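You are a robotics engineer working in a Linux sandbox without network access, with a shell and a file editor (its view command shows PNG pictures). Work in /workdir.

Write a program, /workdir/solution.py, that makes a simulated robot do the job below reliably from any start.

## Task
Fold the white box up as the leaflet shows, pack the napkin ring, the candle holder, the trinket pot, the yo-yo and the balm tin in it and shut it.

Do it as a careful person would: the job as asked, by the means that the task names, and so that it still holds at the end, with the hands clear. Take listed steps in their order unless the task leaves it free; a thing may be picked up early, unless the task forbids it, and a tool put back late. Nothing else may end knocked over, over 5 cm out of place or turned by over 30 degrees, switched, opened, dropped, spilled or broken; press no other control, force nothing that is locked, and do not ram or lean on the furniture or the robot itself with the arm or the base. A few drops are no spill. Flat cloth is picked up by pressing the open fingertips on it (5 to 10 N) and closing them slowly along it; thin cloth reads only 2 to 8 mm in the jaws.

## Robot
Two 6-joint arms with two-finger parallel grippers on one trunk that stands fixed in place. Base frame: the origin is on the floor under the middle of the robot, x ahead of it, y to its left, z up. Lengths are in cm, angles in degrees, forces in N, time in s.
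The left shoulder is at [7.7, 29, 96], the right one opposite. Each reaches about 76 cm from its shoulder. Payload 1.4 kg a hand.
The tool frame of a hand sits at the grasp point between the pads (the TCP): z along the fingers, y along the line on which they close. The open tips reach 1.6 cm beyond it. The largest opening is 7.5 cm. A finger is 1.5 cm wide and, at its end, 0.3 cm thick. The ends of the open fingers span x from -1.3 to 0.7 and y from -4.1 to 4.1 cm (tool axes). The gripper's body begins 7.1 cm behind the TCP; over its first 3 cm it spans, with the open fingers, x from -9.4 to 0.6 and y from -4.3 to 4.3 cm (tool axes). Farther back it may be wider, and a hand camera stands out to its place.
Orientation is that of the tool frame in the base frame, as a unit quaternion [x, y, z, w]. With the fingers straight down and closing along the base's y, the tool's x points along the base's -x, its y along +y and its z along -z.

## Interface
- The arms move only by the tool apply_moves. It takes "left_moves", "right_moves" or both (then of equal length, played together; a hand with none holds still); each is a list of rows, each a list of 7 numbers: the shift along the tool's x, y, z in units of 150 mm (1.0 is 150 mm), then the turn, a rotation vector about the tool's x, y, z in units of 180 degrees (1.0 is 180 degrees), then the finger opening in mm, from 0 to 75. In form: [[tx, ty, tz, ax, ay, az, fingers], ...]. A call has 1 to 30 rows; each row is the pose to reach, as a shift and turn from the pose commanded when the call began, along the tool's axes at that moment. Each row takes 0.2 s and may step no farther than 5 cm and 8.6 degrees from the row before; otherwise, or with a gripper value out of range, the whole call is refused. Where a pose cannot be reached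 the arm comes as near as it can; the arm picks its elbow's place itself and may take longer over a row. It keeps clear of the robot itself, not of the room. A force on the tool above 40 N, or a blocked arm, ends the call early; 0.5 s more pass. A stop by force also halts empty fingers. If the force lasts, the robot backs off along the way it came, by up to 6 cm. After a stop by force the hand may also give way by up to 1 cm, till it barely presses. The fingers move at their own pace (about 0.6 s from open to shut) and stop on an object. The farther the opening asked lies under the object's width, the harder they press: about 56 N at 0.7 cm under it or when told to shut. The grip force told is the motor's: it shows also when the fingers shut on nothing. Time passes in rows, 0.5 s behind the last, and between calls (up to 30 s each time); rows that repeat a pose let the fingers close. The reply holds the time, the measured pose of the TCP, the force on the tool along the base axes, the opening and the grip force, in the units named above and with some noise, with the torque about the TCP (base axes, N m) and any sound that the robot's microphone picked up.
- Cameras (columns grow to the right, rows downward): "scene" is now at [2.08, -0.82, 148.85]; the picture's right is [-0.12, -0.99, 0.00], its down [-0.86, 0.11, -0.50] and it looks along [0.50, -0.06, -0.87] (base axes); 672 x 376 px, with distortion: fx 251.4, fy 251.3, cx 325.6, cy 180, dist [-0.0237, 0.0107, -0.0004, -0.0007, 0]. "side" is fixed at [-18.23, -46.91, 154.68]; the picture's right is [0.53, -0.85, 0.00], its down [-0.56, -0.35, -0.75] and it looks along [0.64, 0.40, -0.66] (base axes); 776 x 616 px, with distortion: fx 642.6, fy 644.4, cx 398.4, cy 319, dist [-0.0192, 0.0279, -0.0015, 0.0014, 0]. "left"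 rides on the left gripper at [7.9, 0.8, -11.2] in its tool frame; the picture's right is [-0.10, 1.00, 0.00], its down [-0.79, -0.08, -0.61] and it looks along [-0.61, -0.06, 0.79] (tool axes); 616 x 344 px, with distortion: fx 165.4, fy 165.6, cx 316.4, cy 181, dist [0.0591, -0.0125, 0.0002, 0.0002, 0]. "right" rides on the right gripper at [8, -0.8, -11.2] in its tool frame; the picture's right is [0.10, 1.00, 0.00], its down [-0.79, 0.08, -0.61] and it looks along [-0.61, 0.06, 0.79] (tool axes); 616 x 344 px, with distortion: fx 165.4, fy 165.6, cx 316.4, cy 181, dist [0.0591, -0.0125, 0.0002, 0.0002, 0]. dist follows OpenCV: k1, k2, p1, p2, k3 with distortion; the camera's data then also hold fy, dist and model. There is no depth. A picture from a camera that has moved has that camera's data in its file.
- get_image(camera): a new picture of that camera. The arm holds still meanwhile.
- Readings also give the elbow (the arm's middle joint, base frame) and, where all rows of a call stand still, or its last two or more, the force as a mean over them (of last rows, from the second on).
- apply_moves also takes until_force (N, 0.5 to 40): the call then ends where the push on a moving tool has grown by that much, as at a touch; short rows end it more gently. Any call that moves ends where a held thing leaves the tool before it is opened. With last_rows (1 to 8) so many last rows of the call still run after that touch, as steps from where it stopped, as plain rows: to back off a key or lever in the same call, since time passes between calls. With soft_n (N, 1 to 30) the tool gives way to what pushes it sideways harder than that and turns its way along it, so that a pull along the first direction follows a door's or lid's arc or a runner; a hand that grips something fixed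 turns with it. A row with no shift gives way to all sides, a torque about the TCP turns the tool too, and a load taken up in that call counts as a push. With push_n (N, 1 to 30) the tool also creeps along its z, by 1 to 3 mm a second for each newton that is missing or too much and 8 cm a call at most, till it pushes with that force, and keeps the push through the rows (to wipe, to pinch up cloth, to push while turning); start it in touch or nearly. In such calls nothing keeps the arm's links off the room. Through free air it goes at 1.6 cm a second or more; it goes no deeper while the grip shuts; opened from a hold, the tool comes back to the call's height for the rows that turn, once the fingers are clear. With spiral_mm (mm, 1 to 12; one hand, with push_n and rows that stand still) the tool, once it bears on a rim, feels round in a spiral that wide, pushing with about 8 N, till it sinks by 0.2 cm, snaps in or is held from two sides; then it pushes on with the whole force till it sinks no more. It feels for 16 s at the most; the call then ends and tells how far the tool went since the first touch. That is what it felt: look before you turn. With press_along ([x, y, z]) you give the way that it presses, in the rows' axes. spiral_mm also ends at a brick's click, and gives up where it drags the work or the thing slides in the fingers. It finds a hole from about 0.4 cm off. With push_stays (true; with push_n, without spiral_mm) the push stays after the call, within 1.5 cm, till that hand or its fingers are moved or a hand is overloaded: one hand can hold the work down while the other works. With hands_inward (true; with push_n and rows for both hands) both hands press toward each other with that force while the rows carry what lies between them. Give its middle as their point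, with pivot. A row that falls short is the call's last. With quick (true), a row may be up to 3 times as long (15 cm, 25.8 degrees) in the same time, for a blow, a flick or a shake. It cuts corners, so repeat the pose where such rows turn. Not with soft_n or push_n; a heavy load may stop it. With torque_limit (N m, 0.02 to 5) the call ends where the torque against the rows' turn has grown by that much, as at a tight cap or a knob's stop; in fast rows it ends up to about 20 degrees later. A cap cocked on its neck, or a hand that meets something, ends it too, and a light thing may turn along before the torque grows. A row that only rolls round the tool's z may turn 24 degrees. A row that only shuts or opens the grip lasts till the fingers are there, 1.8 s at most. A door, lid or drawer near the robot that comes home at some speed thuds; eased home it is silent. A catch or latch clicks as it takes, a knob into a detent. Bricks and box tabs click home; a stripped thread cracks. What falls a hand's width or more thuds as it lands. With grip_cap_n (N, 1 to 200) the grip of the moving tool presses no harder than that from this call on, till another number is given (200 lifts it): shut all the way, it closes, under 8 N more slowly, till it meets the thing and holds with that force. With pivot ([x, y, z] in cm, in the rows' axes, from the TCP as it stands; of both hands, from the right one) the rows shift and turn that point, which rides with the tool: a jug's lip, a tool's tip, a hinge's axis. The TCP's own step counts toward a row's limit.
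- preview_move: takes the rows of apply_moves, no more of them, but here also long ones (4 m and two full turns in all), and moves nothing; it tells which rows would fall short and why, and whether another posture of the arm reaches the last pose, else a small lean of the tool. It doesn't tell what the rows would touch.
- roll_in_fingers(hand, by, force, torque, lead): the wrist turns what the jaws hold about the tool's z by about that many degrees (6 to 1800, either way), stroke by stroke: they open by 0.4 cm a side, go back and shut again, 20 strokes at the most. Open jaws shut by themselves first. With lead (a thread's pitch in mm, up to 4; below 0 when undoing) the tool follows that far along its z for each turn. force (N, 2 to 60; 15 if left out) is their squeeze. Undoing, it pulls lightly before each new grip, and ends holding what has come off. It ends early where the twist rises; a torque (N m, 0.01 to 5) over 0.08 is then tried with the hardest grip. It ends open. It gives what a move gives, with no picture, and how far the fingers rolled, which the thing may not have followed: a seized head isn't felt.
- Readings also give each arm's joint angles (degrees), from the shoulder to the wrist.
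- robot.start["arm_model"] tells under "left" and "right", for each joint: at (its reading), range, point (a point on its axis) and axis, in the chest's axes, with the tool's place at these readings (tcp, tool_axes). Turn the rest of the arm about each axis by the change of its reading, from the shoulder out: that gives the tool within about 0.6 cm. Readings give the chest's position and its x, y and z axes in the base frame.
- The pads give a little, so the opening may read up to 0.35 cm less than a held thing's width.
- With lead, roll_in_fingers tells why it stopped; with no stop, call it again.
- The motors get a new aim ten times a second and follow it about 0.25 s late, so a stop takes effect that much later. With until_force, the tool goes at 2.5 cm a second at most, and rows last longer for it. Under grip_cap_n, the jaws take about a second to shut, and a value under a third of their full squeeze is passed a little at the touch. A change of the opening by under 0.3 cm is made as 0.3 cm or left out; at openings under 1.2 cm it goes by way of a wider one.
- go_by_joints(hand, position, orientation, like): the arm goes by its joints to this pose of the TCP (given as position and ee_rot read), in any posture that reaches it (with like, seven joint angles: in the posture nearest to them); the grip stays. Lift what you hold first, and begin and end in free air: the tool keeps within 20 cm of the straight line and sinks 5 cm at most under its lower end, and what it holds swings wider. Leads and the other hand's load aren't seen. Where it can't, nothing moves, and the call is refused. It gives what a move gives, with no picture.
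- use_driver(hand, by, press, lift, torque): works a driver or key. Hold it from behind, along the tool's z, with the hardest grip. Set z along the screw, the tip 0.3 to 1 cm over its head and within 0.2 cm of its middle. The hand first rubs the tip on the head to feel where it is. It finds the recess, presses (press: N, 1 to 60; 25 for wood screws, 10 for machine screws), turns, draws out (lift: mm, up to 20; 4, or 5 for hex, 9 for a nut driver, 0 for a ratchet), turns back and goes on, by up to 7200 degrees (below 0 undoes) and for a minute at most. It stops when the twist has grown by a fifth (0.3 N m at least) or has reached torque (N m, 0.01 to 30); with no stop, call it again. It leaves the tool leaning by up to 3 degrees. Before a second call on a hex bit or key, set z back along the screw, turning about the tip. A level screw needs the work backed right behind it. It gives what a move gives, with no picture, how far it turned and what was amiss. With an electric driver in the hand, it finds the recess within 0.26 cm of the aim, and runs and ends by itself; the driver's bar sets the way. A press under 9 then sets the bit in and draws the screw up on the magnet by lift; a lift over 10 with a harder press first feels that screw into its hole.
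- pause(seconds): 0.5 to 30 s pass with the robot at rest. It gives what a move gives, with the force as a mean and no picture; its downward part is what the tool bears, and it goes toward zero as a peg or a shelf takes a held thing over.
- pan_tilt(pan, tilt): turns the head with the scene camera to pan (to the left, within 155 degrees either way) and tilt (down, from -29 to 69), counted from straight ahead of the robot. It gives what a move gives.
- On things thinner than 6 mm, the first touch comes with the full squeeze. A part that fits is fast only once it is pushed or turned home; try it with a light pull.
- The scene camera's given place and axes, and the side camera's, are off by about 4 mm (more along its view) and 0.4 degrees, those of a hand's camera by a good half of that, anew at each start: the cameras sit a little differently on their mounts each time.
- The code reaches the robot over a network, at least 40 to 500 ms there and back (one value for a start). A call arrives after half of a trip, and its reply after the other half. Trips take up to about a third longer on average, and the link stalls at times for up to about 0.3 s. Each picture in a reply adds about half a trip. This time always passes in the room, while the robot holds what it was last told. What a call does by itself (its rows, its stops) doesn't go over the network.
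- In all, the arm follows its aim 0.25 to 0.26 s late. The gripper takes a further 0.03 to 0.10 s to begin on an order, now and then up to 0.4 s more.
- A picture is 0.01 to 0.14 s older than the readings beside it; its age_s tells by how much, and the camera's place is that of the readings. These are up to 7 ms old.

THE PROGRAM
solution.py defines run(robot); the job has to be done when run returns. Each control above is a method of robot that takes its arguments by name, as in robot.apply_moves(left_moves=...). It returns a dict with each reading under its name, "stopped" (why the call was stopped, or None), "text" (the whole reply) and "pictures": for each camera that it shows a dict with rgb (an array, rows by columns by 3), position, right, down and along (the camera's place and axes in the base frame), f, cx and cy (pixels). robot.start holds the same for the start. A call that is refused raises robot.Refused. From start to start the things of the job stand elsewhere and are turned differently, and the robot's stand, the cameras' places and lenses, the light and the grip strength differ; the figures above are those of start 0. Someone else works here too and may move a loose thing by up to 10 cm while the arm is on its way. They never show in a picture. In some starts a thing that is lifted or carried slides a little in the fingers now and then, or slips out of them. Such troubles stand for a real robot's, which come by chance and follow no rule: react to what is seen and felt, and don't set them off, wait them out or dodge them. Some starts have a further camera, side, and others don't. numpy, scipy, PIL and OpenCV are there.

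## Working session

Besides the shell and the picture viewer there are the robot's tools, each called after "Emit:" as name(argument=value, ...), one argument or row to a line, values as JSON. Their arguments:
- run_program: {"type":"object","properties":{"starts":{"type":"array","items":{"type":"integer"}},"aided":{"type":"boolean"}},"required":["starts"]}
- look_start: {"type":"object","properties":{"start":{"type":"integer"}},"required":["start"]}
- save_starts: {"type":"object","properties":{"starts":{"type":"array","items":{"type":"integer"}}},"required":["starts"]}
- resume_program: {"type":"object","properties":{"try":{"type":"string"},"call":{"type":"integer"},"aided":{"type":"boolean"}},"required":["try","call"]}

Start 0 reads:
time_s: 0.0
left_position: [31.33, 11.92, 99.16]
left_ee_rot: [0.004, 1.0, 0.0, 0.004]
left_wrist_force: [-0.5, 0.4, -0.3]
left_torque: [0.0, 0.01, 0.02]
left_width: 7.49
left_finger_force: 0.1
left_joint angles: [31.5, 16.6, 0.0, 82.8, 80.2, 90.3, 30.9]
left_elbow: [14.11, 24.98, 121.29]
right_position: [32.49, -52.72, 95.21]
right_ee_rot: [0.004, 1.0, -0.005, 0.002]
right_wrist_force: [-1.7, 0.5, -1.0]
right_torque: [0.04, 0.02, -0.01]
right_width: 7.49
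right_finger_force: 0.1
right_joint angles: [-36.2, 24.4, 0.0, 81.2, 73.9, 90.4, -35.7]
right_elbow: [16.4, -37.58, 120.01]
chest position: [0.01, -0.0, 95.98]
chest axes: [[1.0, 0.0, 0.0], [0.0, 1.0, 0.0], [0.0, 0.0, 1.0]]
head pan, tilt: [-7.0, 59.9]
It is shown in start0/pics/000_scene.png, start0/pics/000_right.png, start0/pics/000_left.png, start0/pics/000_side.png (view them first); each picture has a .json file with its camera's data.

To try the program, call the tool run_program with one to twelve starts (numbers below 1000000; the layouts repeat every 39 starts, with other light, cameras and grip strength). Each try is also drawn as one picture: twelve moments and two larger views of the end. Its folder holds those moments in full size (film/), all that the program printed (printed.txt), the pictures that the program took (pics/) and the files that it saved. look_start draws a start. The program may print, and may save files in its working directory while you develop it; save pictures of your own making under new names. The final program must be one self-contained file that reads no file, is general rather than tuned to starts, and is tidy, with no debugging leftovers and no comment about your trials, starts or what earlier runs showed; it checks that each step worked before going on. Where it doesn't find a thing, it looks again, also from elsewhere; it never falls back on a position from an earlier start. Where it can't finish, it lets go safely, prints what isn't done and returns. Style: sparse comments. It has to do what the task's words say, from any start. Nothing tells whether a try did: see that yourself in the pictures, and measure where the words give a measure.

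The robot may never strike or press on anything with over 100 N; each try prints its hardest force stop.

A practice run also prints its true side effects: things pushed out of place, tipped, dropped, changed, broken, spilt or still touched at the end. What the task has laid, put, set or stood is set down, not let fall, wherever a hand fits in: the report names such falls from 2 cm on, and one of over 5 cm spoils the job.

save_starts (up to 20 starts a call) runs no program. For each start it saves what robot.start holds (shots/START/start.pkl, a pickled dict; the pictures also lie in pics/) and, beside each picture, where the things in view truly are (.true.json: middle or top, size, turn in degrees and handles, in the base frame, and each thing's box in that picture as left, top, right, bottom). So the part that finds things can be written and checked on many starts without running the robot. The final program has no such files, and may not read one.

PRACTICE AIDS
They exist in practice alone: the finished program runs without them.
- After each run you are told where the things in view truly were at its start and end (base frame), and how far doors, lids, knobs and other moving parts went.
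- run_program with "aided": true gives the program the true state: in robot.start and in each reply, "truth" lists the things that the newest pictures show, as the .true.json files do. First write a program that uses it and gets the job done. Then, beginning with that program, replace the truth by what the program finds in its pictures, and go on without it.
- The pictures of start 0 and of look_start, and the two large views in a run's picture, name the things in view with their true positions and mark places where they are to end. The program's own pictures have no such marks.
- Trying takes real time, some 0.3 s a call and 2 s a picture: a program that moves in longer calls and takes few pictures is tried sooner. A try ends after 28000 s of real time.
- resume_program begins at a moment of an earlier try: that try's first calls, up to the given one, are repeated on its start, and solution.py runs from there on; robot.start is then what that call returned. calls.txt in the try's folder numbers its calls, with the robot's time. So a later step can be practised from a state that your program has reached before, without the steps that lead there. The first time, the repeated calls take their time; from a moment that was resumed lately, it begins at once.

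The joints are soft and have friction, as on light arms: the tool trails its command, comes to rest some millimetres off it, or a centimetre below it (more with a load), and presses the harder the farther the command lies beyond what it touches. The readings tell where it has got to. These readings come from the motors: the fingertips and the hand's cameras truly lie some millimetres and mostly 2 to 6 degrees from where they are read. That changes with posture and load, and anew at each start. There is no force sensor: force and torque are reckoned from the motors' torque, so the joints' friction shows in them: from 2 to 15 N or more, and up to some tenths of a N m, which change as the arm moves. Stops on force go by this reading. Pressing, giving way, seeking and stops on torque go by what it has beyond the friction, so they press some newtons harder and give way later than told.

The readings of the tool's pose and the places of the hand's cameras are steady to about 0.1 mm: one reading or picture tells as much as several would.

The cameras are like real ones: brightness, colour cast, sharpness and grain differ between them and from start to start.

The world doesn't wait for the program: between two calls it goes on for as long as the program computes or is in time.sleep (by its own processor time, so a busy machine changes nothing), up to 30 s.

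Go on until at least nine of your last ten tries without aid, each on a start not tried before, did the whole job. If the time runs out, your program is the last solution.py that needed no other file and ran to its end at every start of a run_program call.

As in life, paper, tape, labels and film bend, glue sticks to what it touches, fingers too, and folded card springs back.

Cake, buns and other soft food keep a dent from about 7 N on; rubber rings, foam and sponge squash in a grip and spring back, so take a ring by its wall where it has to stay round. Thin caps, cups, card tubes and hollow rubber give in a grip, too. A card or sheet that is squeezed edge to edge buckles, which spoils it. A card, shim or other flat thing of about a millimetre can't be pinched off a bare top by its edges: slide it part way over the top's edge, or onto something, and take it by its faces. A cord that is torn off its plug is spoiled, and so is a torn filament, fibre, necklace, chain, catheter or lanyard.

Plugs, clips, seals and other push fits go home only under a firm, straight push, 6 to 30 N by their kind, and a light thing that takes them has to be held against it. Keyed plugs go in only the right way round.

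```bash
cd /workdir; ls -laR . | head -50; cat start0/pics/*.json; nproc; free -g; python3 --version
```

```text
.:
total 16
drwxr-xr-x  4 agent agent 4096 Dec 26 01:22 .
drwxr-xr-x 22 root  root  4096 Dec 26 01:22 ..
drwxr-xr-x  2 agent agent 4096 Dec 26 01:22 pics
drwxr-xr-x  3 agent agent 4096 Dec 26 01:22 start0

./pics:
total 8
drwxr-xr-x 2 agent agent 4096 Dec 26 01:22 .
drwxr-xr-x 4 agent agent 4096 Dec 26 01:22 ..

./start0:
total 12
drwxr-xr-x 3 agent agent 4096 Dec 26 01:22 .
drwxr-xr-x 4 agent agent 4096 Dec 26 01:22 ..
drwxr-xr-x 2 agent agent 4096 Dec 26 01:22 pics

./start0/pics:
total 1588
drwxr-xr-x 2 agent agent   4096 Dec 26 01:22 .
drwxr-xr-x 3 agent agent   4096 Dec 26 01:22 ..
-rw-r--r-- 1 agent agent    272 Jan  1  1970 000_left.json
-rw-r--r-- 1 agent agent 319948 Jan  1  1970 000_left.png
-rw-r--r-- 1 agent agent    274 Jan  1  1970 000_right.json
-rw-r--r-- 1 agent agent 332555 Jan  1  1970 000_right.png
-rw-r--r-- 1 agent agent    275 Jan  1  1970 000_scene.json
-rw-r--r-- 1 agent agent 353856 Jan  1  1970 000_scene.png
-rw-r--r-- 1 agent agent    277 Jan  1  1970 000_side.json
-rw-r--r-- 1 agent agent 585724 Jan  1  1970 000_side.png
{"position": [23.42, 12.9, 110.36], "right": [0.1078, 0.9942, 0.002], "down": [0.7806, -0.0859, 0.619], "along": [0.6156, -0.0652, -0.7854], "f": 165.4, "cx": 316.4, "cy": 181.0, "fy": 165.6, "dist": [0.0591, -0.0125, 0.0002, 0.0002, 0], "model": "radial", "age_s": 0.041}{"position": [24.46, -53.29, 106.33], "right": [-0.0882, 0.996, -0.011], "down": [0.7847, 0.0762, 0.6152], "along": [0.6137, 0.0456, -0.7882], "f": 165.4, "cx": 316.4, "cy": 181.0, "fy": 165.6, "dist": [0.0591, -0.0125, 0.0002, 0.0002, 0], "model": "radial", "age_s": 0.036}{"position": [2.08, -0.82, 148.85], "right": [-0.1217, -0.9926, 0.0], "down":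 [-0.8591, 0.1054, -0.5008], "along": [0.4971, -0.061, -0.8656], "f": 251.4, "cx": 325.6, "cy": 180.0, "fy": 251.3, "dist": [-0.0237, 0.0107, -0.0004, -0.0007, 0], "model": "radial", "age_s": 0.052}{"position": [-18.23, -46.91, 154.68], "right": [0.5291, -0.8485, 0.0], "down": [-0.5615, -0.3501, -0.7498], "along": [0.6362, 0.3967, -0.6617], "f": 642.6, "cx": 398.4, "cy": 319.0, "fy": 644.4, "dist": [-0.0192, 0.0279, -0.0015, 0.0014, 0], "model": "radial", "age_s": 0.041}2
               total        used        free      shared  buff/cache   available
Mem:               3           0           3           0           0           3
Swap:              0           0           0
Python 3.13.15
```

View /workdir/start0/pics/000_scene.png

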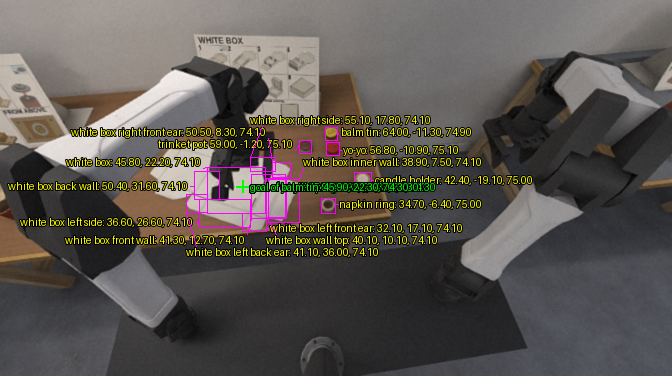

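View /workdir/start0/pics/000_side.png

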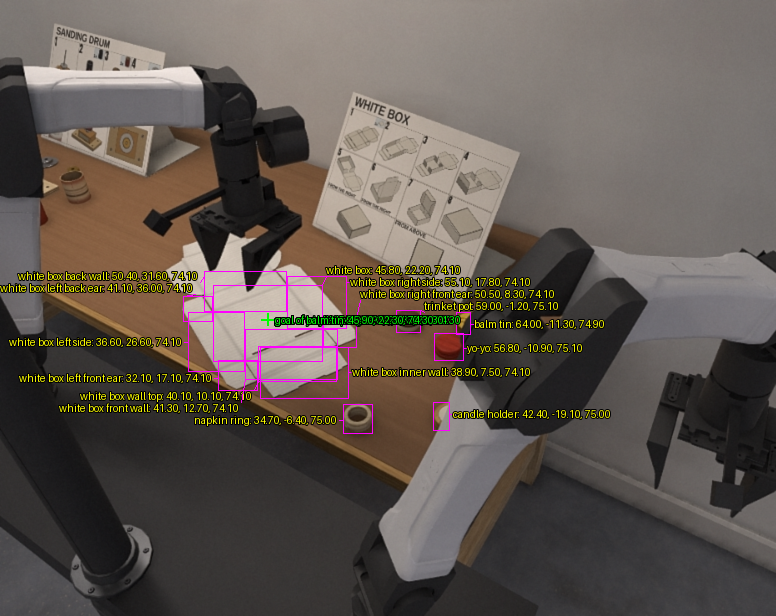

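View /workdir/start0/pics/000_left.png

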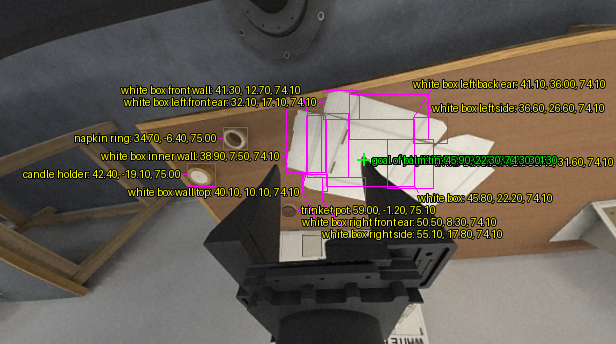

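View /workdir/start0/pics/000_right.png

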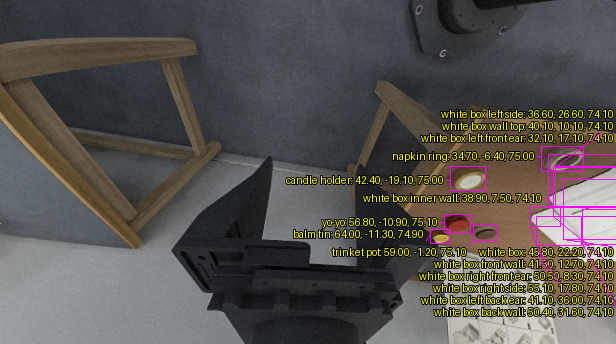

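Emit:
save_starts(
  starts=[0,1,2,3,4,5,6,7,8,9,10,11,12,13,14,15,16,17,18,19],
)

```text
shots/0: start.pkl, pics/000_scene.true.json, pics/000_right.true.json, pics/000_left.true.json, pics/000_side.true.json
shots/1: start.pkl, pics/000_scene.true.json, pics/000_right.true.json, pics/000_left.true.json, pics/000_side.true.json
shots/2: start.pkl, pics/000_scene.true.json, pics/000_right.true.json, pics/000_left.true.json, pics/000_side.true.json
shots/3: start.pkl, pics/000_scene.true.json, pics/000_right.true.json, pics/000_left.true.json, pics/000_side.true.json
shots/4: start.pkl, pics/000_scene.true.json, pics/000_right.true.json, pics/000_left.true.json, pics/000_side.true.json
shots/5: start.pkl, pics/000_scene.true.json, pics/000_right.true.json, pics/000_left.true.json, pics/000_side.true.json
shots/6: start.pkl, pics/000_scene.true.json, pics/000_right.true.json, pics/000_left.true.json, pics/000_side.true.json
shots/7: start.pkl, pics/000_scene.true.json, pics/000_right.true.json, pics/000_left.true.json, pics/000_side.true.json
shots/8: start.pkl, pics/000_scene.true.json, pics/000_right.true.json, pics/000_left.true.json, pics/000_side.true.json
shots/9: start.pkl, pics/000_scene.true.json, pics/000_right.true.json, pics/000_left.true.json, pics/000_side.true.json
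shots/10: start.pkl, pics/000_scene.true.json, pics/000_right.true.json, pics/000_left.true.json, pics/000_side.true.json
shots/11: start.pkl, pics/000_scene.true.json, pics/000_right.true.json, pics/000_left.true.json, pics/000_side.true.json
shots/12: start.pkl, pics/000_scene.true.json, pics/000_right.true.json, pics/000_left.true.json, pics/000_side.true.json
shots/13: start.pkl, pics/000_scene.true.json, pics/000_right.true.json, pics/000_left.true.json, pics/000_side.true.json
shots/14: start.pkl, pics/000_scene.true.json, pics/000_right.true.json, pics/000_left.true.json, pics/000_side.true.json
shots/15: start.pkl, pics/000_scene.true.json, pics/000_right.true.json, pics/000_left.true.json, pics/000_side.true.json
shots/16: start.pkl, pics/000_scene.true.json, pics/000_right.true.json, pics/000_left.true.json, pics/000_side.true.json
shots/17: start.pkl, pics/000_scene.true.json, pics/000_right.true.json, pics/000_left.true.json, pics/000_side.true.json
shots/18: start.pkl, pics/000_scene.true.json, pics/000_right.true.json, pics/000_left.true.json, pics/000_side.true.json
shots/19: start.pkl, pics/000_scene.true.json, pics/000_right.true.json, pics/000_left.true.json, pics/000_side.true.json
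```

Emit:
save_starts(
  starts=[20,21,22,23,24,25,26,27,28,29,30,31,32,33,34,35,36,37,38],
)

```text
shots/20: start.pkl, pics/000_scene.true.json, pics/000_right.true.json, pics/000_left.true.json, pics/000_side.true.json
shots/21: start.pkl, pics/000_scene.true.json, pics/000_right.true.json, pics/000_left.true.json, pics/000_side.true.json
shots/22: start.pkl, pics/000_scene.true.json, pics/000_right.true.json, pics/000_left.true.json, pics/000_side.true.json
shots/23: start.pkl, pics/000_scene.true.json, pics/000_right.true.json, pics/000_left.true.json, pics/000_side.true.json
shots/24: start.pkl, pics/000_scene.true.json, pics/000_right.true.json, pics/000_left.true.json, pics/000_side.true.json
shots/25: start.pkl, pics/000_scene.true.json, pics/000_right.true.json, pics/000_left.true.json, pics/000_side.true.json
shots/26: start.pkl, pics/000_scene.true.json, pics/000_right.true.json, pics/000_left.true.json, pics/000_side.true.json
shots/27: start.pkl, pics/000_scene.true.json, pics/000_right.true.json, pics/000_left.true.json, pics/000_side.true.json
shots/28: start.pkl, pics/000_scene.true.json, pics/000_right.true.json, pics/000_left.true.json, pics/000_side.true.json
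shots/29: start.pkl, pics/000_scene.true.json, pics/000_right.true.json, pics/000_left.true.json, pics/000_side.true.json
shots/30: start.pkl, pics/000_scene.true.json, pics/000_right.true.json, pics/000_left.true.json, pics/000_side.true.json
shots/31: start.pkl, pics/000_scene.true.json, pics/000_right.true.json, pics/000_left.true.json, pics/000_side.true.json
shots/32: start.pkl, pics/000_scene.true.json, pics/000_right.true.json, pics/000_left.true.json, pics/000_side.true.json
shots/33: start.pkl, pics/000_scene.true.json, pics/000_right.true.json, pics/000_left.true.json, pics/000_side.true.json
shots/34: start.pkl, pics/000_scene.true.json, pics/000_right.true.json, pics/000_left.true.json, pics/000_side.true.json
shots/35: start.pkl, pics/000_scene.true.json, pics/000_right.true.json, pics/000_left.true.json, pics/000_side.true.json
shots/36: start.pkl, pics/000_scene.true.json, pics/000_right.true.json, pics/000_left.true.json, pics/000_side.true.json
shots/37: start.pkl, pics/000_scene.true.json, pics/000_right.true.json, pics/000_left.true.json, pics/000_side.true.json
shots/38: start.pkl, pics/000_scene.true.json, pics/000_right.true.json, pics/000_left.true.json, pics/000_side.true.json
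```

```bash
cd /workdir; ls -la shots/0 shots/0/pics; python3 -c "
import json
d=json.load(open('shots/0/pics/000_side.true.json'))
print(type(d))
for x in (d if isinstance(d,list) else d.items()): print(x)
"; python3 -c "
import pickle
d=pickle.load(open('shots/0/start.pkl','rb'))
for k,v in d.items():
    if k=='pictures': print({c:{kk:(vv if kk!='rgb' else vv.shape) for kk,vv in p.items()} for c,p in v.items()})
    else: print(k,':',v)
"; pip list 2>/dev/null
```

```text
shots/0:
total 3400
drwxr-xr-x  3 agent agent    4096 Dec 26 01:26 .
drwxr-xr-x 41 agent agent    4096 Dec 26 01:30 ..
drwxr-xr-x  2 agent agent    4096 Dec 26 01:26 pics
-rw-r--r--  1 agent agent 3469014 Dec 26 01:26 start.pkl

shots/0/pics:
total 1584
drwxr-xr-x 2 agent agent   4096 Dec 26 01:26 .
drwxr-xr-x 3 agent agent   4096 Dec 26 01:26 ..
-rw-r--r-- 1 agent agent    272 Jan  1  1970 000_left.json
-rw-r--r-- 1 agent agent 315462 Jan  1  1970 000_left.png
-rw-r--r-- 1 agent agent   3014 Jan  1  1970 000_left.true.json
-rw-r--r-- 1 agent agent    274 Jan  1  1970 000_right.json
-rw-r--r-- 1 agent agent 327320 Jan  1  1970 000_right.png
-rw-r--r-- 1 agent agent   3074 Jan  1  1970 000_right.true.json
-rw-r--r-- 1 agent agent    275 Jan  1  1970 000_scene.json
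-rw-r--r-- 1 agent agent 342393 Jan  1  1970 000_scene.png
-rw-r--r-- 1 agent agent   3074 Jan  1  1970 000_scene.true.json
-rw-r--r-- 1 agent agent    277 Jan  1  1970 000_side.json
-rw-r--r-- 1 agent agent 585997 Jan  1  1970 000_side.png
-rw-r--r-- 1 agent agent   3074 Jan  1  1970 000_side.true.json
<class 'dict'>
('time_s', 0.0)
('things', [{'name': 'white box', 'centre': [45.8, 22.2, 74.1], 'size': [15.3, 15.8, 0.3], 'yaw': -25.0, 'tilt': 0, 'foot_top_z': [74.0, 74.3], 'box': [213, 285, 322, 361]}, {'name': 'napkin ring', 'centre': [34.7, -6.4, 75.0], 'size': [4.6, 4.6, 2.0], 'yaw': -59.0, 'tilt': 0, 'foot_top_z': [74.0, 76.0], 'box': [343, 404, 372, 433]}, {'name': 'white box inside', 'top': [45.9, 22.3, 74.3], 'size': [12.6, 12.1], 'yaw': -25.0}, {'name': 'candle holder', 'centre': [42.4, -19.1, 75.0], 'size': [5.4, 5.4, 2.1], 'yaw': 174.0, 'tilt': 0, 'foot_top_z': [74.0, 76.1], 'box': [433, 402, 449, 430]}, {'name': 'trinket pot', 'centre': [59.0, -1.2, 75.1], 'size': [4.4, 4.4, 2.2], 'yaw': 97.0, 'tilt': 0, 'foot_top_z': [74.0, 76.2], 'box': [396, 310, 420, 332]}, {'name': 'yo-yo', 'centre': [56.8, -10.9, 75.1], 'size': [5.0, 5.0, 2.2], 'yaw': 91.0, 'tilt': 0, 'foot_top_z': [74.0, 76.2], 'box': [434, 333, 463, 360]}, {'name': 'balm tin', 'centre': [64.0, -11.3, 74.9], 'size': [4.8, 4.8, 1.9], 'yaw': 112.0, 'tilt': 0, 'foot_top_z': [74.0, 75.9], 'box': [456, 312, 470, 334]}, {'name': 'white box left front ear', 'centre': [32.1, 17.1, 74.1], 'handles': [[32.1, 14.6, 74.1]], 'moves': 'turns', 'axis': [-0.9, 0.43, 0.0], 'pivot': [33.3, 19.7, 74.1], 'now': -0.0, 'shut_open': [90.0, 0.0], 'box': [218, 360, 257, 390]}, {'name': 'white box inner wall', 'centre': [38.9, 7.5, 74.1], 'handles': [[38.1, 6.0, 74.1]], 'moves': 'turns', 'axis': [-0.9, 0.43, 0.0], 'pivot': [40.0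, 9.8, 74.1], 'now': -0.0, 'shut_open': [90.0, 0.0], 'box': [260, 347, 348, 398]}, {'name': 'white box wall top', 'centre': [40.1, 10.1, 74.1], 'moves': 'turns', 'axis': [-0.9, 0.43, 0.0], 'pivot': [40.3, 10.4, 74.1], 'now': -0.0, 'shut_open': [90.0, 0.0], 'box': [258, 346, 336, 381]}, {'name': 'white box front wall', 'centre': [41.3, 12.7, 74.1], 'moves': 'turns', 'axis': [-0.9, 0.43, 0.0], 'pivot': [42.4, 15.0, 74.1], 'now': -0.0, 'shut_open': [90.0, 0.0], 'box': [245, 329, 337, 379]}, {'name': 'white box left side', 'centre': [36.6, 26.6, 74.1], 'moves': 'turns', 'axis': [0.43, 0.9, 0.0], 'pivot': [38.9, 25.5, 74.1], 'now': -0.0, 'shut_open': [90.0, 0.0], 'box': [188, 312, 244, 371]}, {'name': 'white box right front ear', 'centre': [50.5, 8.3, 74.1], 'handles': [[49.2, 6.4, 74.1]], 'moves': 'turns', 'axis': [-0.9, 0.43, 0.0], 'pivot': [51.9, 10.9, 74.1], 'now': -0.0, 'shut_open': [90.0, 0.0], 'box': [323, 318, 356, 347]}, {'name': 'white box right side', 'centre': [55.1, 17.8, 74.1], 'moves': 'turns', 'axis': [-0.43, -0.9, 0.0], 'pivot': [52.8, 18.9, 74.1], 'now': -0.0, 'shut_open': [90.0, 0.0], 'box': [287, 276, 346, 328]}, {'name': 'white box left back ear', 'centre': [41.1, 36.0, 74.1], 'handles': [[43.0, 37.5, 74.1]], 'moves': 'turns', 'axis': [0.9, -0.43, 0.0], 'pivot': [39.8, 33.4, 74.1], 'now': 0.0, 'shut_open': [90.0, 0.0], 'box': [183, 296, 212, 321]}, {'name': 'white box back wall', 'centre': [50.4, 31.6, 74.1], 'moves': 'turns', 'axis': [0.9, -0.43, 0.0], 'pivot': [49.2, 29.3, 74.1], 'now': -0.0, 'shut_open': [90.0, 0.0], 'box': [204, 271, 286, 311]}])
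stopped : None
text : time_s: 0.0
left_position: [31.33, 11.92, 99.16]
left_ee_rot: [0.004, 1.0, 0.0, 0.004]
left_wrist_force: [-0.5, 0.4, -0.3]
left_torque: [0.0, 0.01, 0.02]
left_width: 7.49
left_finger_force: 0.1
left_joint angles: [31.5, 16.6, 0.0, 82.8, 80.2, 90.3, 30.9]
left_elbow: [14.11, 24.98, 121.29]
right_position: [32.49, -52.72, 95.21]
right_ee_rot: [0.004, 1.0, -0.005, 0.002]
right_wrist_force: [-1.7, 0.5, -1.0]
right_torque: [0.04, 0.02, -0.01]
right_width: 7.49
right_finger_force: 0.1
right_joint angles: [-36.2, 24.4, 0.0, 81.2, 73.9, 90.4, -35.7]
right_elbow: [16.4, -37.58, 120.01]
chest position: [0.01, -0.0, 95.98]
chest axes: [[1.0, 0.0, 0.0], [0.0, 1.0, 0.0], [0.0, 0.0, 1.0]]
head pan, tilt: [-7.0, 59.9]
time_s : 0.0
left_position : [31.33, 11.92, 99.16]
left_ee_rot : [0.004, 1.0, 0.0, 0.004]
left_wrist_force : [-0.5, 0.4, -0.3]
left_torque : [0.0, 0.01, 0.02]
left_width : 7.49
left_finger_force : 0.1
left_joint angles : [31.5, 16.6, 0.0, 82.8, 80.2, 90.3, 30.9]
left_elbow : [14.11, 24.98, 121.29]
right_position : [32.49, -52.72, 95.21]
right_ee_rot : [0.004, 1.0, -0.005, 0.002]
right_wrist_force : [-1.7, 0.5, -1.0]
right_torque : [0.04, 0.02, -0.01]
right_width : 7.49
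right_finger_force : 0.1
right_joint angles : [-36.2, 24.4, 0.0, 81.2, 73.9, 90.4, -35.7]
right_elbow : [16.4, -37.58, 120.01]
chest position : [0.01, -0.0, 95.98]
chest axes : [[1.0, 0.0, 0.0], [0.0, 1.0, 0.0], [0.0, 0.0, 1.0]]
head pan, tilt : [-7.0, 59.9]
{'scene': {'position': array([  2.08,  -0.82, 148.85]), 'right': array([-0.1217, -0.9926,  0.    ]), 'down': array([-0.8591,  0.1054, -0.5008]), 'along': array([ 0.4971, -0.061 , -0.8656]), 'f': 251.4, 'cx': 325.6, 'cy': 180.0, 'fy': 251.3, 'dist': array([-0.0237,  0.0107, -0.0004, -0.0007,  0.    ]), 'model': 'radial', 'age_s': 0.052, 'rgb': (376, 672, 3)}, 'right': {'position': array([ 24.46, -53.29, 106.33]), 'right': array([-0.0882,  0.996 , -0.011 ]), 'down': array([0.7847, 0.0762, 0.6152]), 'along': array([ 0.6137,  0.0456, -0.7882]), 'f': 165.4, 'cx': 316.4, 'cy': 181.0, 'fy': 165.6, 'dist': array([ 0.0591, -0.0125,  0.0002,  0.0002,  0.    ]), 'model': 'radial', 'age_s': 0.036, 'rgb': (344, 616, 3)}, 'left': {'position': array([ 23.42,  12.9 , 110.36]), 'right': array([0.1078, 0.9942, 0.002 ]), 'down': array([ 0.7806, -0.0859,  0.619 ]), 'along': array([ 0.6156, -0.0652, -0.7854]), 'f': 165.4, 'cx': 316.4, 'cy': 181.0, 'fy': 165.6, 'dist': array([ 0.0591, -0.0125,  0.0002,  0.0002,  0.    ]), 'model': 'radial', 'age_s': 0.041, 'rgb': (344, 616, 3)}, 'side': {'position': array([-18.23, -46.91, 154.68]), 'right': array([ 0.5291, -0.8485,  0.    ]), 'down': array([-0.5615, -0.3501, -0.7498]), 'along': array([ 0.6362,  0.3967, -0.6617]), 'f': 642.6, 'cx': 398.4, 'cy': 319.0, 'fy': 644.4, 'dist': array([-0.0192,  0.0279, -0.0015,  0.0014,  0.    ]), 'model': 'radial', 'age_s': 0.041, 'rgb': (616, 776, 3)}}
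arm_model : {'left': {'at': [31.47, 16.56, 0.0, 82.85, 80.21, 90.26, 30.93], 'range': [[-148.0, 173.0], [-88.0, 118.0], [0.0, 0.0], [2.0, 175.0], [-88.0, 88.0], [2.0, 178.0], [-118.0, 118.0]], 'point': [[6.0, 30.0, -4.09], [7.7, 28.95, 0.0], [7.7, 28.95, 0.0], [14.12, 25.03, 25.31], [35.57, 11.9, 27.22], [38.99, 9.81, 19.85], [35.65, 11.88, 16.29]], 'axis': [[0.0, 0.0, -1.0], [0.522, 0.8529, 0.0], [0.0, 0.0, 0.0], [0.522, 0.8529, 0.0], [0.522, 0.8529, 0.0], [0.8529, -0.522, 0.0066], [-0.008, -0.0003, 1.0]], 'slides': [False, False, False, False, False, False, False], 'tcp': [31.35, 11.92, 3.16], 'tool_axes': [[-0.9999, 0.0093, -0.008], [0.0093, 1.0, 0.0004], [0.008, 0.0003, -1.0]]}, 'right': {'at': [-36.21, 24.37, 0.0, 81.18, 73.89, 90.38, -35.74], 'range': [[-148.0, 173.0], [-88.0, 118.0], [0.0, 0.0], [2.0, 175.0], [-88.0, 88.0], [2.0, 178.0], [-118.0, 118.0]], 'point': [[6.0, -30.0, -4.09], [7.62, -31.18, 0.0], [7.62, -31.18, 0.0], [16.4, -37.61, 24.05], [36.74, -52.51, 23.26], [39.99, -54.89, 15.9], [36.82, -52.59, 12.33]], 'axis': [[0.0, 0.0, 1.0], [0.5908, 0.8068, 0.0], [0.0, 0.0, 0.0], [0.5908, 0.8068, 0.0], [0.5908, 0.8068, 0.0], [-0.8068, 0.5908, -0.0097], [0.0039, -0.0111, -0.9999]], 'slides': [False, False, False, False, False, False, False], 'tcp': [32.47, -52.7, -0.79], 'tool_axes': [[-1.0, 0.0082, -0.004], [0.0082, 0.9999, -0.011], [0.0039, -0.0111, -0.9999]]}}
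```

```bash
cd /workdir; mkdir -p v; python3 -c "
from PIL import Image
im=Image.open('shots/0/pics/000_side.png')
im.crop((300,80,540,300)).resize((1440,1320),Image.LANCZOS).save('v/a.png')
im.crop((150,220,480,440)).resize((1320,880),Image.LANCZOS).save('v/b.png')
W=Image.new('RGB',(776*2,616*2))
for i in range(4): W.paste(Image.open(f'shots/{i+1}/pics/000_side.png'),(776*(i%2),616*(i//2)))
W.save('v/c.png')
"; python3 -c "
import cv2,scipy,numpy,PIL;print(cv2.__version__,scipy.__version__,numpy.__version__,PIL.__version__)
try:
    import matplotlib; print('mpl')
except Exception as e: print(e)
try:
    import mujoco; print('mj')
except Exception as e: print(e)
"; which gcc g++
```

```text
4.12.0 1.16.1 2.3.5 12.3.0
No module named 'matplotlib'
mjwhich: no gcc in (/usr/local/sbin:/usr/local/bin:/usr/sbin:/usr/bin:/sbin:/bin)
which: no g++ in (/usr/local/sbin:/usr/local/bin:/usr/sbin:/usr/bin:/sbin:/bin)
```

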